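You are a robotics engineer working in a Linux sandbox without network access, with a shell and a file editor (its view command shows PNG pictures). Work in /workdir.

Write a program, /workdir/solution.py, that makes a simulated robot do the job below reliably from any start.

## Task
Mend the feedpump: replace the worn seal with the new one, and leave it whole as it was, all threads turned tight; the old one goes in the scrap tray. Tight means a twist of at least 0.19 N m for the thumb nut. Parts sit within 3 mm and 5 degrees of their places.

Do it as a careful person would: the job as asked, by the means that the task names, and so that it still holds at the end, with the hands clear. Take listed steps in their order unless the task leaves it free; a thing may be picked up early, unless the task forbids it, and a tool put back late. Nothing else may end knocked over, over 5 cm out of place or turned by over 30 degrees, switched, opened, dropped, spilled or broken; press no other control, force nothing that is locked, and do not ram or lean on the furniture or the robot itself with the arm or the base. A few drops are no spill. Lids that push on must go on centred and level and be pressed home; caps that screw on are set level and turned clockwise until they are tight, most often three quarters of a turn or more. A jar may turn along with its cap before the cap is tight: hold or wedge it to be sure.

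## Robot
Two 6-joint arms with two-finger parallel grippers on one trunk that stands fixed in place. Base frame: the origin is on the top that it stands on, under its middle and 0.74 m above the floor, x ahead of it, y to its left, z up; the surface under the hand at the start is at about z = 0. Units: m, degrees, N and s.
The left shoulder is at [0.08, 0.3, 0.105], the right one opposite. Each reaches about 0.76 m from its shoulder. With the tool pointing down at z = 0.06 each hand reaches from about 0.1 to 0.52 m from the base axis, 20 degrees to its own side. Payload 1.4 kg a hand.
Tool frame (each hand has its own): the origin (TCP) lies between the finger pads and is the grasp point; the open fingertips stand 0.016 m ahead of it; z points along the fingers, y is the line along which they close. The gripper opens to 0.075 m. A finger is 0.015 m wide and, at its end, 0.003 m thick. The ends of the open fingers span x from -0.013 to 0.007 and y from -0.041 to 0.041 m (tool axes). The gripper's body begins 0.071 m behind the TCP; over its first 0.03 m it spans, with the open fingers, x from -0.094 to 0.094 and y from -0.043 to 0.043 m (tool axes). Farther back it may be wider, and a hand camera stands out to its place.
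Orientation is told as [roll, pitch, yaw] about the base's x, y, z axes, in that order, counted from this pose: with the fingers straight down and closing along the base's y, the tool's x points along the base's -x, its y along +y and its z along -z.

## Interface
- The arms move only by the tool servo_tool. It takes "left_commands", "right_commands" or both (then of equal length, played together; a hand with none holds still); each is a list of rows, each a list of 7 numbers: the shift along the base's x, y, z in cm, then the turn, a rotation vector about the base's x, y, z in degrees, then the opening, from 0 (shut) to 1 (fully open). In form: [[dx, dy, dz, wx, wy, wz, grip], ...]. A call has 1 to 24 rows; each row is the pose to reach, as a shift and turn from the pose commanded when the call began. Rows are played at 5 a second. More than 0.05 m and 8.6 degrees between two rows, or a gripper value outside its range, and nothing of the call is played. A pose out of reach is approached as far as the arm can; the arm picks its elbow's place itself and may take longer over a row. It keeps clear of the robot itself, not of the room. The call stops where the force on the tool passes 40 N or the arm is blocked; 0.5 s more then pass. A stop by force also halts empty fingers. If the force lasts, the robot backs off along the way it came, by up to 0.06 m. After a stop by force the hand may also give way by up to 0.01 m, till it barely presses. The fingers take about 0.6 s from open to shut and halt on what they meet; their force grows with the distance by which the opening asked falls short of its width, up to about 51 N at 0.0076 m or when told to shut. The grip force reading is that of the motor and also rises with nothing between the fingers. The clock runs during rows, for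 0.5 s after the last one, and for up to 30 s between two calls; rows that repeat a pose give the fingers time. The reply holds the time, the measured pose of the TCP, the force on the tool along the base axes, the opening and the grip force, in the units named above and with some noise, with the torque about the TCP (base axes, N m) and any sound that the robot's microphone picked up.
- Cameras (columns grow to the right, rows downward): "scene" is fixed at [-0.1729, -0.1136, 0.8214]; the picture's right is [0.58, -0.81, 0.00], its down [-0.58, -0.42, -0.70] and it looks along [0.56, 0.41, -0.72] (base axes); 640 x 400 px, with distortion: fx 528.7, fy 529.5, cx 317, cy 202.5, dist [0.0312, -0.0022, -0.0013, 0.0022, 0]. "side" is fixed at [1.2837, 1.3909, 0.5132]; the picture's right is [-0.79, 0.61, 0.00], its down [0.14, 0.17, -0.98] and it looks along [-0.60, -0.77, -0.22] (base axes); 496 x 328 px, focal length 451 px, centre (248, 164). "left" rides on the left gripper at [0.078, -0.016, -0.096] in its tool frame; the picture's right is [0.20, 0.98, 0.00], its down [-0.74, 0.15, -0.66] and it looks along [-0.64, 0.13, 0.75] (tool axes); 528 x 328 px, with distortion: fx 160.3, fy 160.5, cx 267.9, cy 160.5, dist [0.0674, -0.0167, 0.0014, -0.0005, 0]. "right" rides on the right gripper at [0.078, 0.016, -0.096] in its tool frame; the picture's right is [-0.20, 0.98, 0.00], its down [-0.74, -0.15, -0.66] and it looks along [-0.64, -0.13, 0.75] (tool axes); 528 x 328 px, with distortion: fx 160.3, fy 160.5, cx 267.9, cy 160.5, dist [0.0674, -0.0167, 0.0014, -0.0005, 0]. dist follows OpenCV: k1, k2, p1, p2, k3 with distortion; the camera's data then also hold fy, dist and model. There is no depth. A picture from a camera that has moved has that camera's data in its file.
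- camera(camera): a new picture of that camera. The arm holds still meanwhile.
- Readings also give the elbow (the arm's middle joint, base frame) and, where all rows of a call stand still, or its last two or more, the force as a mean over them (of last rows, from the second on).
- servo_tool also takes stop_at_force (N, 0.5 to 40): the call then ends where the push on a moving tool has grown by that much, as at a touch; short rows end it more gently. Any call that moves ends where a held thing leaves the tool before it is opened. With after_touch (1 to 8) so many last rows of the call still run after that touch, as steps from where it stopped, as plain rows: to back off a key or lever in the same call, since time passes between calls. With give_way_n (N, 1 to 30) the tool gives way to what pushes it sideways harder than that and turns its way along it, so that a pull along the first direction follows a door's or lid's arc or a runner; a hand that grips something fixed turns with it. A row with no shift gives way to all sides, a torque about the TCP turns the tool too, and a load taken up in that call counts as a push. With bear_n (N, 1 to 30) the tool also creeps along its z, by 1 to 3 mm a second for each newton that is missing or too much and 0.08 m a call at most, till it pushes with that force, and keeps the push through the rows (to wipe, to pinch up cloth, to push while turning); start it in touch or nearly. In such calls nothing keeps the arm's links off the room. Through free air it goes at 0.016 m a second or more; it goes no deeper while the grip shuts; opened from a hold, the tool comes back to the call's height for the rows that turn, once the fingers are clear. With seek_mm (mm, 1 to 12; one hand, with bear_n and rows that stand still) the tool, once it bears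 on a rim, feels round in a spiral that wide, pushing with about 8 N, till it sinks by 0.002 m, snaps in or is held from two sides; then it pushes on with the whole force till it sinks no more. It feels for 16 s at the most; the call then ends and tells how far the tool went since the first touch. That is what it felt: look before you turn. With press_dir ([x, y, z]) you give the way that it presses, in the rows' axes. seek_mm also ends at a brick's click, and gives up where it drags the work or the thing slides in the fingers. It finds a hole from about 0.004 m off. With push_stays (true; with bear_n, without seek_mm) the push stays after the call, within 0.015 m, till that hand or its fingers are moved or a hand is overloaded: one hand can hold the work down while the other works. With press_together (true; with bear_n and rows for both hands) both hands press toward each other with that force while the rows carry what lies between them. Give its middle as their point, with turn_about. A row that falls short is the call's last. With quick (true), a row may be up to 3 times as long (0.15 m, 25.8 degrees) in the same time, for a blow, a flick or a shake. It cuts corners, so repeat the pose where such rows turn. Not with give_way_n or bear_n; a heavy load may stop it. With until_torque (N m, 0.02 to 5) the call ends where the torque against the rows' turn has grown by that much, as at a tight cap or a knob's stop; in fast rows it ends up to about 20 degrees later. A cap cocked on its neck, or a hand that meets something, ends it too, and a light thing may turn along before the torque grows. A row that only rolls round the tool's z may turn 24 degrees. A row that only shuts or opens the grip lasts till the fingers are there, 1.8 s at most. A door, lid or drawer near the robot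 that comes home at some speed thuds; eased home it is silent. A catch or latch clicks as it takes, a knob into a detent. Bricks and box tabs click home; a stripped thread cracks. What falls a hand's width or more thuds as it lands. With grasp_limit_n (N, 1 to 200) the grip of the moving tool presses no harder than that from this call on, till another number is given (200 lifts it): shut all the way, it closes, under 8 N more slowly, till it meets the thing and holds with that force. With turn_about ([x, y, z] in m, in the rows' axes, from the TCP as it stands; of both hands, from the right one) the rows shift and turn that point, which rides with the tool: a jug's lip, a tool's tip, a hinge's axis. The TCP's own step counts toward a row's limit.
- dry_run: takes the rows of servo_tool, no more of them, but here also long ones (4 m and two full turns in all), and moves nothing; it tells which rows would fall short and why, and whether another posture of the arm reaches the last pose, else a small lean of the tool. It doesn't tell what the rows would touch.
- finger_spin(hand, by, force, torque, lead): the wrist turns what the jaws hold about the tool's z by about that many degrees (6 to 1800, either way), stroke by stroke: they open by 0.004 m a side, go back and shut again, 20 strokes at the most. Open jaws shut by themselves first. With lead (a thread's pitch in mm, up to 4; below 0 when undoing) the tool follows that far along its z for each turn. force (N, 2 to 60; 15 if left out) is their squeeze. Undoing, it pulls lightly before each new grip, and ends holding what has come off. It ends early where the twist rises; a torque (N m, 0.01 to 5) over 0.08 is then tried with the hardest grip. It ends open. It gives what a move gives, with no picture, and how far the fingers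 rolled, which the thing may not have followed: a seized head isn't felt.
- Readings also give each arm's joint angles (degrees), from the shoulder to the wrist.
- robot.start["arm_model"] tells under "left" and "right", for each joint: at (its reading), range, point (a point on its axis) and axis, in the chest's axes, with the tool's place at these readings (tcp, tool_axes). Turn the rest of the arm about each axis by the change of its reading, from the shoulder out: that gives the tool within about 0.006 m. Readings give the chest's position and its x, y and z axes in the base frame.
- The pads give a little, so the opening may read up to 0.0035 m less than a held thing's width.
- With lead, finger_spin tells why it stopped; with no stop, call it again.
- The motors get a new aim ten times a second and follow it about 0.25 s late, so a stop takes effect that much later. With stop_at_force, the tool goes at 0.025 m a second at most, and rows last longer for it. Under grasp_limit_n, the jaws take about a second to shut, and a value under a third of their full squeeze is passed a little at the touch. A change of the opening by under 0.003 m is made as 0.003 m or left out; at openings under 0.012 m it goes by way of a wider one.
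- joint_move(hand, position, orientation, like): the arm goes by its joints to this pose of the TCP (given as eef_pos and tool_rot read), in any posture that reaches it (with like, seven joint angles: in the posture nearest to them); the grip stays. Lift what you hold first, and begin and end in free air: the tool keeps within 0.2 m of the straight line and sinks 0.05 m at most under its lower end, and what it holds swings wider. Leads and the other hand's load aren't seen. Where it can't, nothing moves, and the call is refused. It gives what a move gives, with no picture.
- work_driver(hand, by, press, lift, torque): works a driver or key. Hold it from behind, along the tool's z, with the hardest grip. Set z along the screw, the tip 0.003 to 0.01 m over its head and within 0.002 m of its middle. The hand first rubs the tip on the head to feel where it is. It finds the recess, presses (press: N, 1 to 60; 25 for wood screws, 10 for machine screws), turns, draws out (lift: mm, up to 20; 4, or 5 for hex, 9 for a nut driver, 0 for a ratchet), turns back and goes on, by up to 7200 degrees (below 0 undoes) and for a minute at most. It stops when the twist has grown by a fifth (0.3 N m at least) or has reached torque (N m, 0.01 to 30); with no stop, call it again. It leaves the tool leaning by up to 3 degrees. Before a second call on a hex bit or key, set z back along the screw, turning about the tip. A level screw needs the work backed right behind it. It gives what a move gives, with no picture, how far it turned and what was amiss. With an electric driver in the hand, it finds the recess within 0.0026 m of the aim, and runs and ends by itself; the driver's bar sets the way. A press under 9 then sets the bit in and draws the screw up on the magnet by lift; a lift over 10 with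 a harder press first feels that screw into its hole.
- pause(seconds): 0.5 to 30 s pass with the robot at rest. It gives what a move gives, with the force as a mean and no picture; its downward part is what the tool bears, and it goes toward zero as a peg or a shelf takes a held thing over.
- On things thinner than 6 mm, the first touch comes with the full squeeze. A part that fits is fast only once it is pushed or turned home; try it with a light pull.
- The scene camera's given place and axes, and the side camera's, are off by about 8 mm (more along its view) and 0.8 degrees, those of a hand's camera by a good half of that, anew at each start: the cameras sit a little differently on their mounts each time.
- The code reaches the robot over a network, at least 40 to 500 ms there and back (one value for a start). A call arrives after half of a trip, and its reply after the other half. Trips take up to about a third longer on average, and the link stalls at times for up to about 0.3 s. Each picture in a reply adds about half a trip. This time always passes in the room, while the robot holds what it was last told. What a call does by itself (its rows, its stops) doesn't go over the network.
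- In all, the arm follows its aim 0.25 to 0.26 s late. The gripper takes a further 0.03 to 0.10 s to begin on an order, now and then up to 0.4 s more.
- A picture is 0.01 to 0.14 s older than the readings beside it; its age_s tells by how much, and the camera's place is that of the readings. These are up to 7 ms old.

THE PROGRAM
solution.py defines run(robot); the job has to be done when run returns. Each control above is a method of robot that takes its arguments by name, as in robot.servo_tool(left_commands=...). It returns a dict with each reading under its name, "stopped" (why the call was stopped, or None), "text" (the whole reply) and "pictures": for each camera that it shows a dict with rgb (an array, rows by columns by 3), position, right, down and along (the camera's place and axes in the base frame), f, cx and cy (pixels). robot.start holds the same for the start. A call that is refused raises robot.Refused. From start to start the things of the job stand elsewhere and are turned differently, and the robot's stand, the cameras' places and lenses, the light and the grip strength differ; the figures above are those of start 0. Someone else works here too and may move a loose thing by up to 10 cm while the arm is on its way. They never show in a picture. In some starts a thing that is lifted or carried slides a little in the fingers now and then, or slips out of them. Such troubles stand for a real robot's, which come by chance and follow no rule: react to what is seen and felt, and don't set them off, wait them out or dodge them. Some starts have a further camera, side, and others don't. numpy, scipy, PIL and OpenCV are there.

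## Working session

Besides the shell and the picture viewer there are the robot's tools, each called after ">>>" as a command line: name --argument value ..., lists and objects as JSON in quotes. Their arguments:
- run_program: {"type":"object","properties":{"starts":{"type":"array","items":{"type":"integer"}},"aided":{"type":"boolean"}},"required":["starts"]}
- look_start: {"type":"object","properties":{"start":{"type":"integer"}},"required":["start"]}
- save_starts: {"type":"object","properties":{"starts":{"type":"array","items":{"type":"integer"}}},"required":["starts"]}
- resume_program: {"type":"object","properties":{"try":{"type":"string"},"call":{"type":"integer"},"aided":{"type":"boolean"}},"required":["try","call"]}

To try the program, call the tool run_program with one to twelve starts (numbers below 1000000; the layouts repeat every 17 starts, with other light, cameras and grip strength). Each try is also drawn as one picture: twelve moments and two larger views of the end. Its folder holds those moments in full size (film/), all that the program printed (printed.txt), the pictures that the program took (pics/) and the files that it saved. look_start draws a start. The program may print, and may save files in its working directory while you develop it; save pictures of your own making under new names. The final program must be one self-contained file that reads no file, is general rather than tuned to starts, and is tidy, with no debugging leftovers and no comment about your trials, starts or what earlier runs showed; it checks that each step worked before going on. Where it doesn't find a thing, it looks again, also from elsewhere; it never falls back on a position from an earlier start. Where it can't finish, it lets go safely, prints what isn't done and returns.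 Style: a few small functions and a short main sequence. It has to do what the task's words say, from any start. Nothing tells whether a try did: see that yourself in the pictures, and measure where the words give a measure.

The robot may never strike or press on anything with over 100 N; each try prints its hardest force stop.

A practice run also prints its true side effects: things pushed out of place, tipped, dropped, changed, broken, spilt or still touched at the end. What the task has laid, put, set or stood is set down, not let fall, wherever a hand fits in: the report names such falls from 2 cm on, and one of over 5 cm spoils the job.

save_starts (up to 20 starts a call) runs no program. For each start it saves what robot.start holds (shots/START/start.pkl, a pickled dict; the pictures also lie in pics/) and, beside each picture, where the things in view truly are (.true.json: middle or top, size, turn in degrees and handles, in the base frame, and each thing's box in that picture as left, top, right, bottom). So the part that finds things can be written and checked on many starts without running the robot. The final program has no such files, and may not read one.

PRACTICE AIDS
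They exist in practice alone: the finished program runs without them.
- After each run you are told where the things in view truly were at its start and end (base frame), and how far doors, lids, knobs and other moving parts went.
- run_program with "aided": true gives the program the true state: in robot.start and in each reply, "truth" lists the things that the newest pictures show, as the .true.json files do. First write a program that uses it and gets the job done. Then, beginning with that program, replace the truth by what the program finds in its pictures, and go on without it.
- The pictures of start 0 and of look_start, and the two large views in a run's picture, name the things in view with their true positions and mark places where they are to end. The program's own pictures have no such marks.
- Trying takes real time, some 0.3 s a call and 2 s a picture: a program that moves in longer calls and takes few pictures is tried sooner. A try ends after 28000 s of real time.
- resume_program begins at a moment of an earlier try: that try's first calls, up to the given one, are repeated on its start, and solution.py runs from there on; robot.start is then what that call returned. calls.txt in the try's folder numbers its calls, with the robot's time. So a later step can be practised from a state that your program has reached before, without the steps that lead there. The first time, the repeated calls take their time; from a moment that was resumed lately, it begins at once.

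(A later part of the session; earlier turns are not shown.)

```bash
cd /workdir && cat p5_job.py
```

```text
# ---------------------------------------------------------------- seeing and moving about the bench

ROUND_THE_PUMP = [(0, -120, 0), (-130, -50, 0), (130, -50, 0), (-130, 70, 0), (110, 70, 0), (0, 0, 0), (-90, -210, 0), (90, -210, 0)]
LIFTS = (0, 10, 20, 35, 50, 70, 90, 110, 130, 155, 180)


def upright(T, height=0):
    return pose((*T[:2, 3], height), Z * np.degrees(np.arctan2(T[1, 0], T[0, 0])))


def level(ways, T):
    """Ways along level axes, told in the frame of a thing at pose T."""
    return np.kron(np.eye(2), (inv(upright(T)) @ T)[:3, :3].T) @ ways


def tilt(T):
    return np.degrees(np.arccos(np.clip(T[2, 2], -1, 1)))


def best(options, default=None):
    """Out of pairs of an option and its score, the one with the highest score."""
    return max(options, key=lambda option: option[1], default=default)


class Bench:
    """What stands where, and the arm that works among it."""

    def __init__(self, robot):
        self.robot, self.arm, self.held, self.grip = robot, None, None, None
        self.pump = Thing("pump", PUMP, range(0, 360, 30))
        self.tray = Thing("scrap tray", TRAY, range(0, 90, 30))
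        self.nuts = [Part("thumb nut", NUT, 26, (x, 0, 117.4), STUD_TOP, thread=6.4) for x in STUDS]
        self.bar = Part("clamp bar", BAR, 26, Z * 102.1, STUD_TOP, 4, (15, 25), range(-90, 90, 30))
        self.head = Part("pump head", HEAD, 40, Z * 62.2, STUD_TOP, 27, (20, 30), range(0, 360, 30))
        self.collar = Part("seal collar", COLLAR, 22, Z * 80, PLUNGER_TOP)
        self.worn_seal = Part("worn seal", WORN_SEAL, 21, Z * 70, PLUNGER_TOP)
        self.new_seal = Part("new seal", NEW_SEAL, 21, Z * 70, PLUNGER_TOP, berth=55)
        self.things, self.obstacles = [self.pump, self.tray, self.new_seal], []
        self.set_fitted([self.worn_seal, self.collar, self.head, self.bar, *self.nuts])

    def set_fitted(self, parts):
        self.fitted = parts
        self.pump.solids = PUMP + POSTS + BOLTS + [solid for part in parts for solid in part.seated]

    def remove(self, part):
        self.things, part.may_hang = [thing for thing in self.things if thing is not part], False
        self.set_fitted([other for other in self.fitted if other is not part])

    def lose(self, part, near, may_hang):
        self.remove(part)
        self.things.append(part)
        self.held, part.at, part.last_at, part.may_hang = None, None, near, may_hang

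    def hand(self, tool, opening):
        """The gripper and what it holds, as (solids, pose), with the tool at this pose."""
        return [(gripper(round(opening)), tool)] + ([(self.held.solids, tool @ inv(self.grip))] if self.held else [])

    @property
    def pace(self):
        return 10 if self.held else 30

    def held_at(self):
        return self.arm.tool @ inv(self.grip)

    def others(self, but=None):
        return [(thing.solids, thing.at) for thing in self.things + self.obstacles if thing.at is not None and thing is not but]

    def room(self, hand, but=None):
        """The free space round the hand. A part that was lost over the pump may hang anywhere on its post."""
        missing = [([part.envelope], self.pump.at) for part in self.things if part.may_hang and part.at is None]
        return min(gap_between(*mine, *other) for mine in hand for other in self.others(but) + missing)

    def on_post(self, thing, T):
        return isinstance(thing, Part) and apart(T, self.pump.at @ thing.seat) < 12 and T[2, 3] > thing.home[2, 3] - 4

    def at_seat(self, part, T):
        above = (carry(T, part.middle) - carry(part.seat, part.middle))[2]
        return self.on_post(part, T) and above < 4 and (tilt(T) < 12 or part not in self.nuts)

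    def askew(self, thing, T):
        return tilt(T) > 6 or (T - self.laid(thing, T))[2, 3] > 10

    def floor(self, T):
        """The pump's plate or the tray's floor, if one of them is under this pose."""
        return next((base.solids[0] for base in (self.pump, self.tray)
                     if base.at is not None and base.solids[0].gap(carry(inv(base.at), [(*T[:2, 3], 2)])) < 0), None)

    def laid(self, thing, T):
        """Pose T, set upright on what is under it."""
        floor = isinstance(thing, Part) and self.floor(T)
        return upright(T, floor.corners[:, 2].max() if floor else 0)

    def finger_room(self, part, at, grip, opening):
        """The room round the hand in a grip on a part at this pose; the floor under the part does not count."""
        floor = self.floor(at)
        return min(gap_between(gripper(width), raised(at @ grip, up), [solid for solid in solids if solid is not floor], T)
                   for solids, T in self.others(part) for width, up in [(opening, 0), (opening, 12), (min(opening, part.width), 0)])

    def vacant(self, thing, T):
        """Tells whether a thing could lie at this pose without being inside another."""
        corners = thing.solids[0].corners
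        core = carry(T, np.vstack([share * corners + (1 - share) * corners.mean(axis=0) for share in (0, 0.3, 0.6)]))
        return all(solid.gap(carry(inv(other.at), core)) > 0
                   for other in self.things if other is not thing and other.at is not None for solid in other.solids)

    def guesses(self, view, thing, near):
        """Rough poses of a thing that is somewhere near a place, in groups: the poses, how uncertain they are, how usual."""
        if thing.painted:
            spots, to_middle = view.patches(thing.painted, near)[:8], pose(-thing.painted.corners.mean(axis=0))
        else:
            spots, to_middle = [pose((x, y, 0)) @ upright(near) for x, y in product(range(-120, 121, 20), repeat=2)], np.eye(4)
            spots = [T for T in spots if self.shown(view, thing, self.laid(thing, T)) > 0.6]
        for tip, usual in thing.tips.items():
            rest = thing.tipped(tip)
            for group in [spots[:1], spots[1:2], spots[2:]] if tip == 90 else [spots]:
                starts = [self.laid(thing, T @ pose(turn=Z * turn) @ to_middle) @ rest
                          for T in group for turn in (range(0, 360, 30) if tip == 90 else thing.turns)]
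                yield starts, level(freedom((12, 12, 1), (0.3, 0.3, 15)), rest), usual
            if thing.may_hang and tip != 90:
                deck = max(solid.corners[:, 2].max() for solid in self.pump.solids if solid.gap(np.array([[-36, 11, solid.corners[:, 2].mean()]])) < 0)
                yield [self.pump.at @ pose((x, 0, deck)) @ rest for x in range(-30, 31, 10)], freedom((6, 8, 2), 8, thing.middle), 0.9
        if isinstance(thing, Part) and not thing.round:
            yield starts, freedom((12, 12, 4), 10, thing.middle), 0.85
        if thing.may_hang:
            seat = self.pump.at @ thing.seat
            yield [seat], freedom(2), 1.1
            hanging = [raised(seat, up) for up in np.arange(thing.post - seat[2, 3], 4, -8)]
            yield hanging, freedom((3, 3, 4), (15, 15, 5), thing.middle), 0.85

    def shown(self, view, thing, T):
        """How far a picture would show a thing at this pose, from 0 to 1; 0 also where there is no room for it."""
        edges = len(view.edges(thing.solids, T)) / len(thing.solids[0].lines)
        return min(3 * edges - 0.6, 1) if edges > 0.2 and (self.on_post(thing, T) or self.vacant(thing, T)) else 0

    def tint(self, view, thing, T):
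        """How well the colours suit a thing at this pose. The dark holes of a part do not show while it is on the studs."""
        return 1 if self.on_post(thing, T) and thing.post == STUD_TOP else view.tint(thing.solids, T)

    def evidence(self, view, thing, T, share):
        return share * self.tint(view, thing, T) * self.shown(view, thing, T)

    def sightings(self, view, thing, near):
        """The poses at which a picture may show a thing: each with how clearly it does so, and how usual that pose is."""
        found = [(T, self.evidence(view, thing, T, share), usual) for starts, ways, usual in self.guesses(view, thing, near)
                 for T, share in find(view, thing.solids, starts, ways, most=4)]
        return [one for one in found if one[1] > thing.least_fit]

    def frame(self, view, tool):
        view.eye = tool @ self.arm.mount
        view.screens = self.hand(tool, self.arm.width) + self.others()
        return view

    def look(self):
        return self.frame(self.arm.look(), self.arm.tool)

    def fit_pump(self, view, T):
        """The likeliest fit of the pump close to pose T, out of several, since its nested edges also fit a little way off."""
        def merit(found):
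            off = difference(inv(found[0]) @ tool, inv(T) @ tool) / np.repeat([1.5, 0.35], 3)
            return found[1] - min(0.06, 0.005 * off @ off)

        solids, tool = self.pump.solids, self.arm.tool
        ways = freedom(1.5, 0.4, (inv(T) @ tool)[:3, 3])
        fits = [fit(view, solids, T @ pose(shift), ways) for shift in (0 * X, *(3 * np.eye(3)), *(-3 * np.eye(3)))]
        return max(fits + [follow(view, solids, T, ways)], key=merit)

    def shows_pump(self, view, T, share):
        return share > GOOD_FIT and len(view.edges(self.pump.solids, T)) > 200

    def see_pump(self):
        """Corrects the arm by the pump in a new picture."""
        arm, pump = self.arm, self.pump
        arm.bias = np.zeros(6)
        view = self.look()
        seen, share = self.fit_pump(view, pump.at)
        shifted, better = find(view, pump.solids, [pump.at], freedom((8, 8, 1), (0.3, 0.3, 3)))[0]
        if share < 0.38 or better > share + 0.08 and apart(shifted, seen) > 3:
            arm.rise(30)
            self.measure_pump()
            raise Setback("the pump was not where it had been")
        arm.bias = difference(pump.at @ inv(seen) @ arm.tool, arm.tool)
        return self.frame(view, arm.tool)

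    def spot_pump(self):
        """Finds the pump roughly, with any camera."""
        pictures = self.robot.start["pictures"]
        for _ in range(3):
            views = [View(picture) for picture in pictures.values()]
            found = [(T, share * min(1, len(view.edges(self.pump.solids, T)) / 500))
                     for view in views for T, share, _ in self.sightings(view, self.pump, np.eye(4))]
            if found:
                self.pump.at = upright(best(found)[0])
                return
            pictures = {name: self.robot.camera(camera=name)["pictures"][name] for name in pictures}
        raise Setback("the pump is nowhere to be seen")

    def measure_pump(self):
        """Looks at the pump from several sides, which also tells how the arm is off."""
        arm, pump, views, survey = self.arm, self.pump, [], None
        for back, height, swing in [(50, 185, 0), (20, 170, 60), (0, 160, 0), (20, 165, -60), (0, 158, -100), (0, 158, 100)]:
            middle = pump.at[:3, 3]
            self.travel(arm.leaned(arm.above(middle + back * unit(arm.chain.shoulder - middle), height, swing)), 12 if views else 25)
            view, starts = self.look(), [pump.at]
            if not views:
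                starts += [upright(T) for T, *_ in self.sightings(view, pump, pump.at)[:1]]
                starts += [T @ pose(turn=180 * Z) for T in starts]
            rough = [find(view, pump.solids, [T], freedom(8, 3, (inv(T) @ view.eye)[:3, 3]))[0] for T in starts]
            seen, share = best(self.fit_pump(view, T) for T in (best(rough)[0], pump.at))
            if self.shows_pump(view, seen, share):
                survey = survey or Survey(arm, upright(seen))
                pump.at = survey.add(inv(seen) @ arm.tool)
                views.append(view)
        if len(views) < 4:
            raise Setback("the hand camera does not see the pump well")
        return [self.frame(view, pump.at @ tool) for view, (_, tool) in zip(views, survey.sightings)]

    def lookouts(self, place):
        """New pictures of a place from three sides, each from as low as there is room. The leaflet stands behind the pump."""
        arm, pump = self.arm, self.pump
        place = carry(pump.at, np.minimum(carry(inv(pump.at), place), (np.inf, 80, 0)))
        for swing in (0, 90, -90):
            tools = (arm.leaned(arm.above(place, height, swing)) for height in range(80, 221, 20))
            tool = next((T for T in tools if arm.margin(T) > 1 and self.room(self.hand(T, arm.width)) > 12), None)
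            if tool is not None and self.route(tool, 4):
                self.travel(tool)
                view = self.look()
                seen, share = self.fit_pump(view, pump.at)
                yield self.frame(view, pump.at @ inv(seen) @ arm.tool) if self.shows_pump(view, seen, share) else view

    def rank(self, thing, leads, views):
        """The poses of these leads, each scored by the three pictures that show it best. Each lead keeps its evidence."""
        for (k, view), (T, _, signs) in product(enumerate(views), leads):
            if len(signs) == k:
                signs.append(self.evidence(view, thing, *follow(view, thing.solids, T, freedom(2, 1.5, thing.middle))))
        return [(T, weight * sum(sorted(signs)[-3:])) for T, weight, signs in leads]

    def hunt(self, thing, near, views=(), within=60):
        """Looks for a thing, first near a place and then all round the pump, till pictures from close by agree on its pose."""
        place, seen, leads, visited = near[:3, 3], [], [], []
        places = [place, place + 55 * unit(place - self.arm.chain.shoulder), *carry(self.pump.at, ROUND_THE_PUMP)]
        thing.at, thing.last_at = None, near
        while places and len(visited) < 15:
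            visited.append(pose(places.pop(0)))
            for view in views or self.lookouts(visited[-1][:3, 3]):
                seen.append(view)
                leads += [(T, usual / (1 + (apart(T, near) / 600) ** 2), []) for T, _, usual in self.sightings(view, thing, near)]
            views, ranked = (), self.rank(thing, leads, seen)
            T, score = best(ranked, (near, 0))
            far, promise = best([one for one in ranked if all(apart(one[0], U) > within for U in visited)], (near, 0))
            if score > max(promise, 1.3):
                T = T if T[:2, 0] @ near[:2, 0] > 0 else T @ pose(turn=180 * Z)
                thing.at = T if self.askew(thing, T) else self.laid(thing, T)
                return
            if promise > 0.8:
                places.insert(0, far[:3, 3])
        raise Setback(f"the {thing.name} is nowhere to be seen")

    def check(self, thing, view, mm):
        """Corrects the place of a thing on the bench, if the picture shows it there."""
        ways = freedom((mm, mm, 0)) if len(thing.turns) == 1 else freedom((mm, mm, mm / 3), 2 * Z)
        starts = [pose((x, y, 0)) @ thing.at for x, y in product((0, -mm, mm), repeat=2)]
        T, share = find(view, thing.solids, starts, level(ways, thing.at))[0]
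        there = share * self.tint(view, thing, T) > thing.least_fit and apart(T, thing.at) < 3 * mm
        if there:
            thing.at = T
        return there

    def look_at(self, thing, mm):
        """Tells whether a thing is still about where it was, and if not, finds it."""
< truncated lines 272-422 >
...s weight."""
        arm, part, at = self.arm, self.held, self.held_at()
        goal = arm.leaned(raised(arm.tool, max(part.post + 12 - at[2, 3], 12) if self.on_post(part, at) else 20))
        arm.move(goal, pace=8)
        if (goal - arm.tool)[2, 3] > 5:
            arm.settle(goal, 3)
        self.still_held()

    def slipped(self):
        return self.held and self.arm.width < self.held.width - 5

    def still_held(self):
        if self.slipped():
            raise Setback(f"the {self.held.name} slipped from the fingers")

    def bring(self, at):
        """Carries the held part to above a place, and looks whether it has slid down in the fingers on the way."""
        arm, part = self.arm, self.held
        slides = np.arange(0, part.height - 10, 6)
        self.travel(arm.leaned(raised(at @ self.grip, 10 + max(slides, default=0))))
        self.still_held()
        if len(slides) > 1:
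            view, ways = self.look(), freedom((2, 1, 3), (1, 3, 1))
            view.screens = view.screens[:1]
            fits = [follow(view, part.solids, raised(self.held_at(), -slide), ways) for slide in slides]
            seen, share = best(fits)
            if share > max(GOOD_FIT, fits[0][1] + 0.1) or share > GOOD_FIT and norm((seen - self.held_at())[:3, 3]) > 4:
                self.grip = inv(seen) @ arm.tool

    def let_go(self):
        arm, part = self.arm, self.held
        arm.open(part.width + 12)
        self.held = None
        arm.rise(part.height + 12)

    def leave_fitted(self):
        self.set_fitted(self.fitted + [self.held])
        self.let_go()

    def grasp(self, part):
        """Takes hold of a part that rests on the pump."""
        arm, fitted = self.arm, self.fitted
        self.set_fitted([other for other in fitted if other is not part])
        grip = self.best_grip(part, self.pump.at @ part.seat, 3.5, part.post + 12 - part.seat[2, 3])
        self.set_fitted(fitted)
        self.approach(arm.leaned(raised(self.pump.at @ part.seat @ grip, part.height + 10)), part.width + 12)
        self.see_pump()
        arm.settle(self.pump.at @ part.seat @ grip, 1.5, pace=8)
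        self.hold(part, self.pump.at @ part.seat)

    def drag_clear(self, part):
        """Hooks the shut fingertips into a ring that lies too close to something, and slides it into the open."""
        def gain(shift):
            gaps = np.array([self.room([(part.solids, pose(k * shift) @ part.at)], part) for k in (0, 0.1, 0.25, 0.5, 0.75, 1)])
            return min(gaps[-1], 30) + 10 * (gaps.min() - gaps[0]) + gaps[1] - norm(shift) / 30

        arm = self.arm
        shift = max((spot[:3] for length in (30, 60) for spot in circle(length, 0 * Z, 24)), key=gain)
        hooks = [part.grip(20, turn, part.height - 3) @ pose(-2.5 * X) for turn in range(0, 360, 15)]
        hook = max(hooks, key=lambda grip: sum(self.comfort(part, pose(k * shift) @ part.at, grip, 0, 20) for k in (0, 1)))
        self.approach(arm.leaned(raised(part.at @ hook, 15)), 0)
        if self.look_at(part, 4):
            arm.touch_down(part.at @ hook, 5)
            arm.move(pose(shift) @ arm.pose_at(arm.aim), pace=4)
            part.at = self.laid(part, pose(shift) @ part.at)
            arm.rise(20)

    def pick_up(self, part):
        """Takes a part off the bench, with the fingertips down on the bench so that its height in them is known."""
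        arm, hover, opening = self.arm, part.height + 15, part.width + 12
        for _ in range(6):
            self.retrieve(part)
            grip = self.best_grip(part, part.at, 0, hover)
            if self.finger_room(part, part.at, grip, opening) < 3 or self.comfort(part, part.at, grip, opening, hover) < -20:
                (self.drag_clear if part.post == PLUNGER_TOP else self.put_right)(part)
                continue
            self.approach(arm.leaned(raised(part.at @ grip, hover)), opening)
            if self.look_at(part, 8) and self.finger_room(part, part.at, grip, opening) > 0.5:
                break
        else:
            raise Setback(f"the fingers find no way to the {part.name}")
        floor = arm.touch_down(part.at @ grip)
        part.at, view = raised(part.at, floor), self.look()
        view.shaded = True
        seen = self.check(part, view, 3)
        at, part.at = part.at, self.laid(part, part.at)
        if not seen or abs(floor) > 10:
            part.misses.append(arm.tool)
            raise Setback(f"the fingers did not get down beside the {part.name}")
        arm.ease(raised(at @ grip, -1))
        self.hold(part, at)

    def set_down(self, part, at):
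        arm = self.arm
        self.bring(raised(at, 5))
        arm.settle(raised(at @ self.grip, 10), 3)
        self.still_held()
        if abs(arm.touch_down(at @ self.grip)) > 12:
            self.obstacles.append(Thing("uneven spot", part.solids, at=at))
            raise Setback(f"the {part.name} would not stand there")
        self.still_held()
        part.at = upright(self.held_at(), at[2, 3])
        self.things.append(part)
        self.let_go()

    def put_right(self, part):
        """Takes a part that has fallen onto its seat or lies askew or cramped, and puts it down in the open, turned toward upright."""
        arm, opening, rest = self.arm, part.width + 12, np.eye(4)
        if self.at_seat(part, part.at):
            self.free(part)
        else:
            grip, rest = self.righting_grip(part, opening)
            self.approach(arm.leaned(raised(part.at @ grip, part.height + 20)), opening)
            if not self.look_at(part, 6):
                return
            arm.touch_down(part.at @ grip, 5)
            self.hold(part, part.at)
        self.lift()
        self.grip = rest @ self.grip
        self.set_down(part, self.free_spot(part))
        self.hunt(part, part.at)

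    def align(self, part, over):
        """Brings the held part to a pose on the pump, by pictures that show both."""
        arm, grip = self.arm, self.grip
        ways = freedom((2, 2, 0.1), (1, 1, 0)) if part.round else freedom((2, 2, 1), 1.5)
        for _ in range(4):
            arm.settle(arm.leaned(self.pump.at @ over @ self.grip), 1.2)
            self.still_held()
            view = self.see_pump()
            at, share = follow(view, part.solids, arm.tool @ inv(grip), ways)
            if share > GOOD_FIT:
                self.grip = inv(at) @ arm.tool
            if apart(self.held_at(), self.pump.at @ over) < 1.2:
                break

    def put_on(self, part):
        """Sets the held part over its post and lowers it till it rests."""
        arm = self.arm
        seat = inv(self.pump.at) @ self.best_turn(part, self.pump.at @ part.seat, self.grip, part.post - part.seat[2, 3])[0]
        over = raised(seat, part.post + 3 - seat[2, 3])
        self.bring(self.pump.at @ over)
        for x, y in FEELING:
            self.align(part, pose((x, y, 0)) @ over)
            down = arm.leaned(self.pump.at @ pose((x, y, -10)) @ over @ self.grip)
            arm.ease(down, pace=5)
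            if self.held_at()[2, 3] > part.post - 3.5:
                arm.rub(down)
            self.still_held()
            above = self.held_at()[2, 3] - part.post
            if above < -3.5:
                break
            self.grip = raised(self.grip, np.clip(above, -1, 6))
        else:
            raise Setback(f"the {part.name} did not go on")
        height = arm.touch_down(self.pump.at @ seat @ self.grip, 10)
        self.still_held()
        if abs(height) > 2.5:
            raise Setback(f"the {part.name} did not come to rest at its seat")
        self.leave_fitted()

    def round_nut(self, nut, swings, height=TURNING_HEIGHT):
        """The joint angles that turn the hand about a nut through these swings, following its thread."""
        arm, centre = self.arm, (self.pump.at @ nut.seat)[:3, 3]
        return [arm.angles_for(arm.leaned(arm.above(centre, height + swing / 200, swing), 0.5)) for swing in swings]

    def surround(self, nut, swing):
        """Puts the open fingers round a nut."""
        arm = self.arm
        self.approach(arm.leaned(raised(arm.pose_at(self.round_nut(nut, [swing])[0]), 24)), 38)
        self.see_pump()
        arm.settle(arm.pose_at(self.round_nut(nut, [swing])[0]), 1.5)

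    def unscrew(self, nut):
        """Turns a nut stroke by stroke till a light pull lifts it, and ends holding it."""
        arm = self.arm
        for strokes in (12, 4, 4, 4):
            self.surround(nut, -SWEEP)
            way = self.round_nut(nut, np.linspace(-SWEEP, SWEEP, 10))
            for _ in range(strokes):
                arm.play(way[:1] + way + way[-1:] + way[::-1], [38] + [20] * 11 + [38] * 10, quick=True)
            self.grasp(nut)
            arm.ease(arm.leaned(raised(arm.pose_at(arm.aim), 11)), pace=6)
            self.still_held()
            if self.held_at()[2, 3] > nut.seat[2, 3] + 5:
                return
            self.leave_fitted()
        raise Setback("a thumb nut does not come off")

    def twist_home(self, nut):
        """Turns a nut slowly with the hardest grip. Tells whether the twist rose to a tight one."""
        arm = self.arm
        way = self.round_nut(nut, np.arange(40, -41, -5))
        for torque in TIGHT:
            arm.play(way[:1] * 2, quick=True)
            arm.shut()
            gripped = arm.width > nut.width - 4
            arm.play(way, until_torque=torque)
            tight = gripped and "torque" in arm.stopped
            arm.open(38)
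            if tight:
                return True
        return False

    def screw_down(self, nut):
        arm = self.arm
        self.surround(nut, SWEEP)
        way = self.round_nut(nut, np.linspace(SWEEP, -SWEEP, 10))
        for _ in range(24):
            arm.play(way[:1] + way, [38] + [20] * 10, quick=True, until_torque=SNUG)
            if arm.stopped:
                arm.open(38)
                if self.twist_home(nut):
                    return self.check_nut(nut)
            back = [angles for angles in way[::-1] if (angles - arm.aim)[5] * (way[0] - way[-1])[5] >= 0]
            arm.play([arm.aim] + (back or way[:1]), [arm.opening] + [38] * max(len(back), 1), quick=True)
        raise Setback("a thumb nut does not bite")

    def check_nut(self, nut):
        """Makes sure by a picture that a nut is right down on the bar."""
        arm = self.arm
        arm.rise(24)
        view = self.see_pump()
        view.screens = self.hand(arm.tool, arm.width)
        home = self.pump.at @ nut.home
        at, share = find(view, nut.solids[:1], [raised(home, 3)], freedom((0.3, 0.3, 3)))[0]
        if share > GOOD_FIT and (at - home)[2, 3] > 3:
            raise Setback("a thumb nut jams above the bar")

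    def free(self, part):
        (self.unscrew if part in self.nuts else self.grasp)(part)

    def take(self, part):
        if part in self.things:
            self.pick_up(part)
        elif part in self.fitted:
            self.free(part)
        self.lift()

    def put_aside(self, part):
        if part not in self.things:
            self.take(part)
            self.set_down(part, self.free_spot(part))

    def scrap(self, part):
        arm, tray = self.arm, self.tray
        if part in self.things and self.floor(part.at) is tray.solids[0]:
            return
        self.take(part)
        for _ in range(3):
            self.travel(arm.leaned(raised(self.best_turn(part, self.laid(part, tray.at), self.grip, 60)[0] @ self.grip, 70)))
            if self.look_at(tray, 8):
                return self.set_down(part, self.best_turn(part, self.laid(part, tray.at), self.grip, 60)[0])
        raise Setback("the scrap tray does not stay put")

    def fit(self, part):
        if part not in self.fitted:
            self.take(part)
            self.put_on(part)

    def tighten(self, nut):
        self.surround(nut, 40)
        if not self.twist_home(nut):
            return self.screw_down(nut)
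        self.check_nut(nut)

    def withdraw(self):
        arm = self.arm
        middle = self.pump.at[:3, 3]
        self.travel(arm.leaned(arm.above(middle + 70 * unit(arm.chain.shoulder - middle), 190)))

    def get_clear(self):
        """Gets the hand free and clear after a setback."""
        arm, part = self.arm, self.held
        if self.slipped():
            self.lose(part, self.held_at(), may_hang=apart(self.held_at(), self.pump.at @ part.seat) < 90)
        elif part and self.at_seat(part, self.held_at()):
            self.leave_fitted()
        elif part:
            self.put_aside(part)
            self.lose(part, part.at, may_hang=False)
        arm.open(np.clip(1.3 * arm.width, 38, FULL_OPENING))
        arm.rise(25)

    def retrieve(self, thing):
        """Finds a thing if it is missing, and puts it right if it does not stand on the bench."""
        if thing.at is None:
            self.hunt(thing, thing.last_at)
        for _ in range(5):
            if not self.askew(thing, thing.at):
                return
            self.put_right(thing)
        raise Setback(f"the {thing.name} does not stand upright")

    def recover(self):
        if self.arm:
            self.get_clear()
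            for thing in [thing for thing in self.things if thing.last_at is not None]:
                self.retrieve(thing)

    def give_up(self):
        """Puts down what the hand holds, and takes the hand away."""
        if self.arm:
            self.get_clear()
            self.withdraw()

    def steps(self):
        first, second = self.nuts
        return ([("find the things", self.begin)]
                + [(f"take off the {part.name}", partial(self.put_aside, part)) for part in (first, second, self.bar, self.head, self.collar)]
                + [("scrap the worn seal", partial(self.scrap, self.worn_seal))]
                + [(f"fit the {part.name}", partial(self.fit, part)) for part in (self.new_seal, self.collar, self.head, self.bar)]
                + [step for nut in (second, first) for step in [("fit a thumb nut", partial(self.fit, nut)), ("screw it down", partial(self.screw_down, nut))]]
                + [("tighten a thumb nut", partial(self.tighten, nut)) for nut in (second, first)]
                + [("take the hand away", self.withdraw)])


def attempt(job, name, step):
    """Tries a step till it works, a few times at most."""
    for tries in range(6):
        try:
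            if tries and step != job.give_up:
                job.recover()
            step()
            return True
        except (Setback, job.robot.Refused) as why:
            print(f"{name}: {why}")
    return False


def run(robot):
    job = Job(robot)
    steps = job.steps()
    for k, (name, step) in enumerate(steps):
        if not attempt(job, name, step):
            attempt(job, "let go", job.give_up)
            print("Not done:", ", ".join(name for name, _ in steps[k:]))
            return
    print("The pump has its new seal and is whole again.")
```

```bash
cd /workdir && sed -n 268,425p p5_job.py; cat p9_dev.py
```

```text
        return there

    def look_at(self, thing, mm):
        """Tells whether a thing is still about where it was, and if not, finds it."""
        was = thing.at
        if not self.check(thing, self.look(), mm):
            self.hunt(thing, was)
            return False
        return apart(thing.at, was) < 12

    def clearance(self, angles):
        """The room round the hand at these joint angles, also over the bench."""
        hand = self.hand(self.arm.pose_at(angles), max(self.arm.width, self.arm.opening))
        return min(self.room(hand), *(carry(T, solid.corners)[:, 2].min() for solids, T in hand for solid in solids))

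    def route(self, goal, room):
        """The lowest way to a goal that leaves this room: how far it rises at both ends, and the joint angles between."""
        arm = self.arm
        ends = arm.pose_at(arm.aim), goal
        heights = np.array([T[2, 3] for T in ends])

        @cache
        def stop(end, lift):
            angles = arm.angles_for(arm.leaned(raised(ends[end], lift)))
            return angles if arm.chain.margin(angles) > -1 and self.clearance(angles) > room else None

        for up, over in sorted(product(LIFTS, repeat=2), key=lambda lifts: sum(lifts) + 2 * max(lifts + heights)):
            first, last = stop(0, up), stop(1, over)
            if first is not None and last is not None:
                span = difference(arm.pose_at(last), arm.pose_at(first))
                checks = np.linspace(first, last, int(max(norm(span[:3]) / 7, abs(last - first).max() / 2)) + 2)
                if all(self.clearance(angles) > room for k in (2, 0, 1, 3) for angles in checks[k::4]):
                    return up, over, list(np.linspace(first, last, int(max(norm(span[:3]) / self.pace, abs(last - first).max() / 7.5)) + 2))
        return None

    def travel(self, goal, room=12):
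        """Goes up, across and down to the goal."""
        arm, route = self.arm, self.route(goal, room) or self.route(goal, 4)
        if not route:
            raise Setback("the hand finds no clear way")
        up, over, way = route
        if up:
            arm.move(arm.pose_at(way[0]), self.pace)
        arm.play(way[1:])
        if over:
            arm.move(goal, self.pace)

    def comfort(self, part, at, grip, opening, lift):
        """How well a grip on a part at this pose suits: room round the hand, joint travel left and a free view. At most 0."""
        arm, tool = self.arm, at @ grip
        angles = arm.angles_for(tool)
        reach = min(arm.chain.margin(angles), arm.margin(raised(tool, lift)) + 4)
        if reach < 1:
            return -99
        room = self.finger_room(part, at, grip, opening)
        eye = carry(inv(self.pump.at) @ tool, arm.mount[:3, 3])
        top = carry(inv(self.pump.at) @ at, [(0, 0, part.height)])
        hidden = any(solid.hides(top, eye)[0] for solid in PUMP)
        missed = sum(norm(difference(tool, T)) < 20 for T in part.misses)
        return min(room - 6, 0) + min(room - 15, 0) / 15 + min(reach - 10, 0) / 3 - 3 * hidden - 3 * missed - abs(angles - arm.aim)[5] / 400

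    def best_turn(self, part, at, grip, lift):
        """The pose at which to put a part down, turned as suits the hand if the part is round; and how well that suits."""
        options = [at @ pose(turn=Z * turn) for turn in (range(0, 360, 15) if part.round else [0])]
        return best((T, self.comfort(part, T, grip, part.width + 12, lift)) for T in options)

    def best_grip(self, part, at, rise, lift):
        """The grip for a part at this pose that also serves at its seat, and the shift sideways that leaves most room."""
        options = []
        for lean in part.leans:
            for turn in range(0, 360, 15 if part.round else 180):
                grip = part.grip(lean, turn, rise)
                if turn == 0 or not part.round:
                    later = self.best_turn(part, self.pump.at @ part.seat, grip, part.post - part.seat[2, 3])[1]
                options += [(T, self.comfort(part, at, T, part.width + 12, lift) + later / 3 - lean / 20 - abs(side) / 3)
                            for side in (0, -3.5, 3.5) for T in [grip @ pose(Y * side)]]
            grip, score = best(options)
            if score > -0.7 - lean / 20:
                break
        return grip

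    def righting_grip(self, part, opening):
        """A grip for a part that lies askew or cramped, and the part's pose over the bench once the hand has changed its lean."""
        middle, options = part.at @ pose(part.middle), []
        foot = inv(part.at) @ upright(middle, middle[2, 3] - 3)
        for turn, along, side, lean in product(range(0, 360, 15), [0] if part.round else [-28, 0, 28], (0, -3, 3), (-20, 0, 20, 38)):
            place = pose(turn=Z * turn) @ pose((along - part.hold, side, 0))
            grip = foot @ place @ part.grip(lean)
            skew = abs(grip[2, 1]) if part.round else norm(grip[[0, 2], 1])
            if skew < 0.45 and all(gap_between(gripper(part.width + 6), grip, [solid], np.eye(4)) > 1 for solid in part.solids[1:]):
                score = 3 * self.comfort(part, part.at, grip, opening, 30) - 20 * skew - abs(side) - (abs(along) + abs(lean)) / 20
                rests = {other: place @ part.grip(other) @ inv(grip) for other in (-42, -20, 0, 20)}
                options += [((grip, rest), score - tilt(rest) / 4 - abs(other) / 20) for other, rest in rests.items()]
        (grip, rest), score = best(options, ((None, None), -999))
        if score < -200 or self.finger_room(part, part.at, grip, opening) < -1:
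            raise Setback(f"the fingers find no way to the {part.name}")
        return grip, raised(rest, max(0, -carry(rest, part.solids[0].corners)[:, 2].min()))

    def free_spot(self, part):
        """A clear place on the bench, on an arc beside and before the pump, where the held part can be put down."""
        known = [thing for thing in self.things + self.obstacles if thing.at is not None]
        spots = sorted(product(range(-240, 241, 20), range(-200, 21, 20), [0]), key=lambda spot: abs(norm(spot) - 145))
        for turn, spot in product((0, -30, 30, -60, 60), spots):
            at = self.pump.at @ pose(spot, Z * turn)
            if all(gap_between(part.solids, at, thing.solids, thing.at) > thing.berth for thing in known):
                at, comfort = self.best_turn(part, at, self.grip, 40)
                if comfort > -1:
                    return at
        raise Setback(f"there is no room for the {part.name}")


# ---------------------------------------------------------------- the job

TURNING_HEIGHT, SWEEP = 132, 105
SNUG, TIGHT = 0.2, (0.35, 0.28)
FEELING = [(0, 0), (0, 0), (1.5, 0), (-1.5, 0), (0, 1.5), (0, -1.5)]


class Job(Bench):
    def begin(self):
        """Picks the arm, and finds the pump, the tray and the new seal."""
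        if self.arm is None:
            self.spot_pump()
            arms = sorted((Arm(self.robot, hand) for hand in ("left", "right")), key=lambda arm: norm(arm.chain.shoulder - self.pump.at[:3, 3]))
            self.obstacles += [Thing("foot", ROBOT_FOOT, at=pose(arm.chain.shoulder)) for arm in arms]
            self.obstacles += [Thing("mast", MAST, at=np.eye(4)), Thing("other hand", gripper(FULL_OPENING), at=arms[1].tool)]
            self.arm = arms[0]
        self.arm.rise(185 - self.arm.tool[2, 3])
        if self.arm.find_mount() < GOOD_FIT:
            raise Setback("the hand camera does not see its fingers well")
        views = self.measure_pump()
        for thing in (self.tray, self.new_seal):
            self.hunt(thing, self.pump.at, views, within=500)

    def approach(self, tool, opening):
        self.arm.opening = opening
        self.travel(tool)
        self.arm.settle(tool, 2)

    def hold(self, part, at):
        """Shuts the fingers on a part at this pose."""
        arm = self.arm
        arm.shut()
        if abs(arm.width + 1 - part.width) > 3:
            if arm.width < part.width and self.on_post(part, at):
                self.lose(part, at, may_hang=False)
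            part.misses.append(arm.tool)
            arm.open(part.width + 12)
            raise Setback(f"the fingers missed the {part.name}")
        self.held, self.grip = part, inv(at) @ arm.tool
        self.grip = self.grip @ pose(Y * carry(inv(self.grip), 0 * X)[1])
        self.remove(part)

    def lift(self):
        """Lifts the held part straight up, off its post or the bench, and makes up for its weight."""
        arm, part, at = self.arm, self.held, self.held_at()
        goal = arm.leaned(raised(arm.tool, max(part.post + 12 - at[2, 3], 12) if self.on_post(part, at) else 20))
        arm.move(goal, pace=8)


# ======== dev harness
import pickle, os, sys, time, traceback, json
np.set_printoptions(precision=1, suppress=True, linewidth=220)
TXT=open('log.txt','w'); LOG=[]; CUR={}; print(os.getcwd(),file=TXT)
def log(*a): print(*a,file=TXT,flush=True)
def where():
    f=sys._getframe(2); names=[]
    while f:
        n=f.f_code.co_name
        if n in('attempt','run'): break
        if n not in('wrapped','play','call','<lambda>','<genexpr>','take','fit','put_aside'): names.append(n)
        f=f.f_back
    return '/'.join(names[::-1])
def rel(T):
    j=CUR['job']; P=j.pump.at if j.pump.at is not None else np.eye(4); T=inv(P)@T
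    return '%s%s'%(T[:3,3],Rotation.from_matrix(T[:3,:3]).as_euler('xyz',degrees=True))
class Rec:
    def __init__(s,robot): s.robot=robot; s.start=robot.start; s.Refused=robot.Refused; s.n=0; s.truth={}; s.t=0
    def __getattr__(s,name):
        def call(**k):
            w=where()
            try: r=getattr(s.robot,name)(**k)
            except s.Refused as e: log('REFUSED',w,e); raise
            s.n+=1; j=CUR['job']; a=j.arm
            if name=='camera':
                LOG.append((s.n,w,r))
                tr={}
                for t in r.get('truth',[]) if not isinstance(r.get('truth'),dict) else r['truth'].get('things',[]):
                    if 'centre' in t: tr.setdefault(t['name'],[]).append(np.r_[1000*np.array(t['centre']),t['yaw'],t.get('tilt',0)])
                CUR.setdefault('seen',{}).update(tr); CUR['now']=tr
                if 'wash block' in tr: CUR['P']=pose((*tr['wash block'][0][:2],0),Z*tr['wash block'][0][3])
                ch=[]
                for n,v in tr.items():
                    v=np.array(sorted(v,key=lambda u:u[0]))
                    if n not in s.truth or s.truth[n].shape!=v.shape or np.abs(s.truth[n]-v).max()>0.9:
                        P=CUR.get('P',np.eye(4)); y=np.degrees(np.arctan2(P[1,0],P[0,0]))
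                        ch.append('%s %s'%(n,' '.join(str(np.r_[carry(inv(P),u[:3]),(u[3]-y+180)%360-180,u[4]] if n!='wash block' else u) for u in v))); s.truth[n]=v
                log(s.n,'PIC',w,('| TRUTH '+'; '.join(ch)) if ch else '')
            elif a is not None:
                h=a.hand; a.note(r); s.t=r['t']
                extra=[l for l in r['text'].split('\n') if l and not l.startswith(('t:','left_','right_','chest','taken','stops so far')) and 'joints allow' not in l]
                log(s.n,'t%.0f'%r['t'],w,rel(a.tool@DOWN),'F',np.array(r[h+'_contact_force']).round().astype(int),'w%.1f g%.0f'%(a.width,r[h+'_finger_force']),r['stopped'] or '',extra or '')
            return r
        return call
class Pk(pickle.Pickler):
    def persistent_id(s,o):
        if isinstance(o,Rec): return 'robot'
        if isinstance(o,type) and globals().get(o.__name__) is o and o.__name__ not in('Rotation',): return o.__name__
class Un(pickle.Unpickler):
    def persistent_load(s,k): return CUR['robot'] if k=='robot' else globals()[k]
def spy(owner,name,text):
    f=getattr(owner,name) if owner else globals()[name]
    def wrapped(*a,**k):
        r=f(*a,**k)
        try: log('     .',name,text(a,r))
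        except Exception as e: log('     .',name,'?',e)
        return r
    setattr(owner,name,wrapped) if owner else globals().__setitem__(name,wrapped)
_fit=fit
def fit(view,solids,T,ways):
    r=_fit(view,solids,T,ways); CUR.setdefault('shares',[]).append(round(r[1],2)); CUR['last']=(view,solids,r[0]); return r
def shares(): return CUR.pop('shares',[])[-6:]
spy(Bench,'fit_pump',lambda a,r:'%.2f %s'%(r[1],shares() and difference(inv(r[0])@a[0].arm.tool,inv(a[2])@a[0].arm.tool)))
spy(Job,'bring',lambda a,r:'%s %s'%(shares(),inv(a[0].grip)[:3,3]))
spy(Bench,'check',lambda a,r:'%s %s %s %s'%(a[1].name,r,shares(),rel(a[1].at)))
spy(Bench,'hunt',lambda a,r:'%s %s'%(a[1].name,rel(a[1].at)))
spy(Bench,'rank',lambda a,r:'%d leads %s'%(len(r),' '.join('%s t%.0f %.2f;'%((inv(a[0].pump.at)@T)[:3,3].round(),tilt(T),s) for T,s in sorted(r,key=lambda o:-o[1])[:2])))
spy(Bench,'righting_grip',lambda a,r:'%s comf %.1f rest tilt %.0f'%(rel(a[1].at@r[0]@DOWN),a[0].comfort(a[1],a[1].at,r[0],a[2],30),tilt(r[1])))
spy(Bench,'spot_pump',lambda a,r:'%s %s'%(a[0].pump.at[:2,3],shares()))
spy(Bench,'measure_pump',lambda a,r:'%s %d views, offsets %s'%(a[0].pump.at[:2,3],len(r),a[0].arm.offsets))
spy(Bench,'free_spot',lambda a,r:rel(r))
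spy(Arm,'find_mount',lambda a,r:'%.2f %s'%(r,a[0].mount[:3,3]))
spy(Arm,'settle',lambda a,r:'lead %s miss %s'%(a[0].lead,difference(a[0].tool,a[1])))
spy(Arm,'touch_down',lambda a,r:'%.1f'%r)
spy(Job,'hold',lambda a,r:'%s part in tool %s'%(a[1].name,inv(a[0].grip)[:3,3]))
spy(Job,'align',lambda a,r:'%s %s in tool %s at %s'%(a[1].name,shares(),inv(a[0].grip)[:3,3],rel(a[0].arm.tool@inv(a[0].grip))))
spy(Job,'check_nut',lambda a,r:'%s %s'%(shares(),rel(CUR['last'][2])))
_play,_hold=Arm.play,Job.hold
def play(s,way,openings=None,**o):
    j=CUR['job']; d=CUR.get('drop')
    if d and j.held and s.opening==0 and not openings:
        k=next((k for k,a in enumerate(way) if norm(s.pose_at(a)[:3,3]-d[1])>d[0]),None)
        if k is not None:
            CUR['drop']=None; CUR['dropped']=CUR.get('dropped',0)+1; rest=(way+way[-1:]*2)[k:k+3]; log('INJECT',j.held.name,'%.0f'%d[0],rel(s.pose_at(way[k])@inv(j.grip)))
            _play(s,way[:k]+rest,[0]*k+[j.held.width+3]*3); _play(s,[s.aim]*2,[0,0])
            s.sent,s.aim,s.lead,s.empty_lead=s.read,s.angles,np.zeros(6),np.zeros(6)
            raise Setback('the held thing left the tool (injected)')
    return _play(s,way,openings,**o)
def hold(j,part,at):
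    _hold(j,part,at)
    if CUR['cfg'].get('drops'):
        rng=CUR.setdefault('rng',np.random.default_rng(int(abs(j.arm.offsets[1])*1e4))); CUR['drop']=None
        p=CUR['cfg']['drops']*CUR['cfg'].get('weights',{}).get(part.name,1)
        if rng.random()<p and CUR.get('dropped',0)<CUR['cfg'].get('most',4) and 'put_right' not in where():
            CUR['next_drop']=rng.uniform(35,100)
    if CUR.get('next_drop'): CUR['drop']=(CUR.pop('next_drop'),j.arm.tool[:3,3])
Arm.play,Job.hold=play,hold
_print=print
def print(*a,**k):
    _print(*a,**k)
    if 'file' not in k: _print('PRINT',*a,file=TXT,flush=True)
_attempt=attempt
def attempt(job,name,step):
    k=CUR['k']=CUR.get('k',-1)+1
    if k<CUR['first']: return True
    if k>CUR['stop']: raise SystemError('stop')
    log('==== step',k,name,'call',job.robot.n,'cpu %.0f'%time.process_time())
    with open('state%d.pkl'%k,'wb') as f: Pk(f).dump((job,job.robot.n,k))
    if k==7 and CUR['cfg'].get('rehearse'):
        rng=np.random.default_rng(int(abs(job.arm.offsets[1])*1e4))
        for part in (job.nuts[rng.integers(2)],job.head):
            if part not in job.things: continue
            true=part.at; a=rng.uniform(0,6.3); n0=job.robot.n
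            try: job.hunt(part,pose((85*np.cos(a),85*np.sin(a),0))@true); log('REHEARSE',part.name,difference(part.at,true),job.robot.n-n0)
            except Setback as e: log('REHEARSE',e)
            part.at=true
    return _attempt(job,name,step)
_Job,_run=Job,run
def run(robot):
    rec=CUR['robot']=Rec(robot); cfg=json.load(open('/workdir/dev.json')); CUR['first'],CUR['stop'],CUR['cfg']=0,cfg.get('stop',99),cfg
    if cfg.get('state'):
        job,rec.n,CUR['first']=Un(open(cfg['state'],'rb')).load()
    else: job=_Job(rec)
    CUR['job']=job; init=_Job.__init__
    _Job.__init__=lambda s,r:(s.__dict__.update(job.__dict__),CUR.__setitem__('job',s),None)[-1]
    try:
        if cfg.get('code'): exec(open(cfg['code']).read(),globals(),dict(job=job))
        else: _run(rec)
    except Exception as e:
        log(traceback.format_exc()); _print('EXC',repr(e))
        with open('state_end.pkl','wb') as f: Pk(f).dump((CUR['job'],rec.n,CUR.get('k',0)))
        try: CUR['job'].arm.look(); rec.camera(camera='scene')
        except Exception as e: pass
    log('END call',rec.n,'t',rec.t,'cpu %.0f'%time.process_time())
    pickle.dump([(n,w,{k:v for k,v in r.items() if k!='text'}) for n,w,r in LOG],open('pics.pkl','wb'))
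```

```bash
cd /workdir/tmp && cat x3.py ed.py R.py L.sh S.sh; ls; ls ..
```

```text
def experiment(j):
    cfg=CUR['cfg']; _attempt(j,'begin',j.begin); arm=j.arm; rng=np.random.default_rng(int(abs(arm.offsets[1])*1e4)); n=0
    def truth(part):
        c=[np.r_[carry(j.pump.at@inv(CUR['P']),u[:3]),u[3:]] for u in CUR['now'].get(part.name,[])]
        return min(c,key=lambda u:norm(u[:2]-part.at[:2,3])) if c else None
    for part in (*j.nuts,j.bar,j.head,j.collar):
        if not any(cfg['cycles'].get(p.name) for p in (*j.nuts,j.bar,j.head,j.collar) if p in j.fitted): return
        if not _attempt(j,'aside',partial(j.put_aside,part)): return
        for cycle in range(cfg['cycles'].get(part.name,0)):
            if j.robot.n>cfg.get('calls',450): return
            n+=1; n0=j.robot.n; kind='AB'[rng.integers(2)]; d=rng.uniform(35,95); armed=[True]
            log('==== cycle',n,part.name,kind,'%.0f'%d,'call',n0)
            with open('cycle%d.pkl'%n,'wb') as f: Pk(f).dump((j,j.robot.n,0))
            def step():
                if armed:
                    armed.pop()
                    if kind=='A': CUR['next_drop']=d
                    j.take(part)
                    seat=j.best_turn(part,j.pump.at@part.seat,j.grip,part.post-part.seat[2,3])[0]
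                    j.travel(arm.leaned(raised(seat,part.post+12-seat[2,3])@j.grip))
                    CUR['drop']=(d,(seat@j.grip)[:3,3])
                    j.set_down(part,j.free_spot(part))
                    CUR['drop']=None; return
                CUR['drop']=None; CUR.pop('next_drop',None)
                j.take(part); j.set_down(part,j.free_spot(part))
            ok=_attempt(j,'cycle',step)
            if ok:
                j.look(); t=truth(part)
                ok=t is not None and norm(t[:2]-part.at[:2,3])<12 and (t[4]<8 or t[4]>172 and part not in (*j.nuts,j.head))
            log('RESULT',n,part.name,'ok' if ok else 'FAIL','calls',n0,j.robot.n)
            if not ok:
                with open('fail%d.pkl'%n,'wb') as f: Pk(f).dump((j,j.robot.n,0))
                if j.held or part not in j.things or part.at is not None and part.at[2,3]>60: return
                j.remove(part)
                if part.at is not None: j.obstacles.append(part)
                break
experiment(job)
def edit(f,*pairs):
    s=open('/workdir/'+f).read()
    for a,b in pairs:
        assert s.count(a)==1,(f,a,s.count(a))
        s=s.replace(a,b)
    open('/workdir/'+f,'w').write(s)
def swap(f,name,new):
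    """replace a def (any indent) by new text"""
    import re
    L=open('/workdir/'+f).read().split('\n'); idx=[i for i,l in enumerate(L) if re.match(r'\s*def %s\('%name,l)]
    assert len(idx)==1,(name,idx); i=idx[0]; ind=len(L[i])-len(L[i].lstrip()); k=i+1
    while k<len(L) and (not L[k].strip() or len(L[k])-len(L[k].lstrip())>ind): k+=1
    while not L[k-1].strip(): k-=1
    L[i:k]=new.strip('\n').split('\n') if new else []
    open('/workdir/'+f,'w').write('\n'.join(L))
import sys,re,glob,numpy as np
V=lambda s:np.array([float(x) for x in s.split()])
for f in sorted(glob.glob(f'/workdir/runs/{sys.argv[1]}_start*/log.txt')):
    cur=None; tr={}
    for l in open(f):
        if l.startswith('==== cycle'): cur=l.split()[2:]; name=' '.join(cur[1:3]); ev=[]; inj=False; before=None
        if 'TRUTH' in l:
            for t in l.split('TRUTH ')[1].split('; '):
                n=t[:t.index(' [')]; new=[V(x) for x in re.findall(r'\[(.*?)\]',t)]
                if cur and inj and n==name:
                    for u in new:
                        if all(np.abs(u-o)[[0,1,2,4]].max()>4 for o in tr.get(n,[])) and (not ev or ev[-1][0]!='H'or 1): ev.append('(%.0f,%.0f,%.0f t%.0f)'%tuple(u[[0,1,2,4]]))
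                tr[n]=new
        if l.startswith('INJECT'): inj=True
        if cur and '. hunt' in l:
            a,b=[V(x) for x in re.findall(r'\[(.*?)\]',l)]; R=np.radians(b); ev.append('H[%.0f,%.0f t%.0f]'%(a[0],a[1],np.degrees(np.arccos(np.cos(R[0])*np.cos(R[1])))))
        if cur and l.startswith('PRINT') and 'injected' not in l: ev.append('!'+l.split(': ',1)[1].strip().replace('the fingers ','').replace('stopped in row','')[:14])
        if l.startswith('RESULT'):
            w=l.split()
            if 'FAIL' in l or len(sys.argv)>2: print(f.split('/')[-2][9:],w[1],cur[3],w[-4],'%s-%s'%(w[-2],w[-1]),' '.join(ev)[:int(sys.argv[2]) if len(sys.argv)>2 else 330])
            cur=None
# usage: L.sh run fromcall tocall [cut]
awk -v a=$2 -v b=$3 '{ if ($1 ~ /^[0-9]+$/) n=$1; if (n>=a && n<=b) print }' /workdir/runs/$1/log.txt | sed 's/approach\///; s/settle\/ease/settle/; s/look\/look//; s/; the commanded pose is now the measured one//; s/   */ /g' | grep -vE "${5:-zzzz}" | cut -c1-${4:-170}
# summary of a batch: S.sh 019
for d in /workdir/runs/$1_start*; do echo "-- $(basename $d) $(tail -1 $d/log.txt)"; awk '{ if ($1 ~ /^[0-9]+$/) n=$1; if ($1=="====") k=$3; if (k>0 && ($1=="INJECT" || $2=="righting_grip" || $1=="PRINT" || $2=="hunt" || $0 ~ /check .* False/ || $0 ~ /out of reach, app/ || $0 ~ /REFUSED/) && $0 !~ /Not done|whole again|injected/) print k, n, $0 }' $d/log.txt | sed 's/   */ /g' | cut -c1-${2:-130} | uniq -f2 | head -${3:-8}; done
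A.py
C.sh
L.sh
R.py
S.sh
a.png
b.png
ba1.pkl
ba2.pkl
base.py
c1.py
c2.py
c3.py
c4.py
c5.py
c5_0.txt
c5_1.txt
d1.py
d2.py
d3.py
d3_0.pkl
d3_0.txt
d3_1.txt
d4.py
d4_0.txt
d4_1.txt
dr.py
e1.py
e30.py
e31.py
e32.py
e33.py
e34.py
e35.py
e36.py
e37.py
e38.py
e39.py
e40.py
e41.py
e42.py
e43.py
ed.py
f1.py
f2.py
g1.py
g2.py
h1.py
h2.py
h3.py
h4.py
h5.py
h6.pkl
h6.py
h7.py
hs.py
l.txt
l1.py
lay.py
lp.py
m1.py
o.png
o1
o2
pp.py
s1.pkl
s1.py
s2.py
t.py
t1.py
t2.py
v1.py
v2.py
v3.py
x1.py
x2.py
x3.py
build.sh
dev.json
mont.py
old
p1_shapes.py
p2_view.py
p3_things.py
p4_arm.py
p5_job.py
p9_dev.py
pics
runs
shots
solution.py
start0
tmp
```

```bash
cd /workdir && ls runs | tail -50 | tr '\n' ' '; cat runs/026_start108/printed.txt; head -3 runs/026_start108/calls.txt | cut -c1-200; grep -n -i "stop" runs/026_start108/calls.txt | cut -c1-220 | head -30
```

```text
024_start9 025_start0 025_start1 025_start10 025_start12 025_start14 025_start15 025_start2 025_start3 025_start4 025_start6 025_start7 025_start8 026_start102 026_start103 026_start104 026_start105 026_start106 026_start107 026_start108 026_start109 026_start110 026_start111 026_start112 026_start117 027_start104 027_start108 027_start112 027_start113 027_start114 027_start115 027_start116 027_start118 027_start125 027_start142 027_start159 027_start176 028_start108 029_start17 029_start18 029_start19 029_start20 029_start21 029_start23 029_start25 029_start26 029_start27 029_start29 029_start31 029_start32 screw it down: stopped in row 1 (left hand): the force on the tool passed its limit at 40 N (the readings are from after the stop); the commanded pose is now the measured one
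screw it down: stopped in row 7 (left hand): the held thing left the tool; the commanded pose is now the measured one
screw it down: stopped in row 7 (left hand): the held thing left the tool; the commanded pose is now the measured one
screw it down: stopped in row 7 (left hand): the held thing left the tool; the commanded pose is now the measured one
screw it down: stopped in row 7 (left hand): the held thing left the tool; the commanded pose is now the measured one
screw it down: stopped in row 1 (left hand): the held thing left the tool; the commanded pose is now the measured one
Not done: screw it down, tighten the other nut again, take the hand away
1 11.9 s servo_tool
2 12.2 s camera
3 13.8 s servo_tool
```

```bash
cd /workdir && ls runs/024* -d | head -20; grep -h "screw_down" runs/024_start*/log.txt | head -40 | cut -c1-200
```

```text
runs/024_start0
runs/024_start1
runs/024_start10
runs/024_start12
runs/024_start14
runs/024_start15
runs/024_start2
runs/024_start3
runs/024_start4
runs/024_start6
runs/024_start8
runs/024_start9
```

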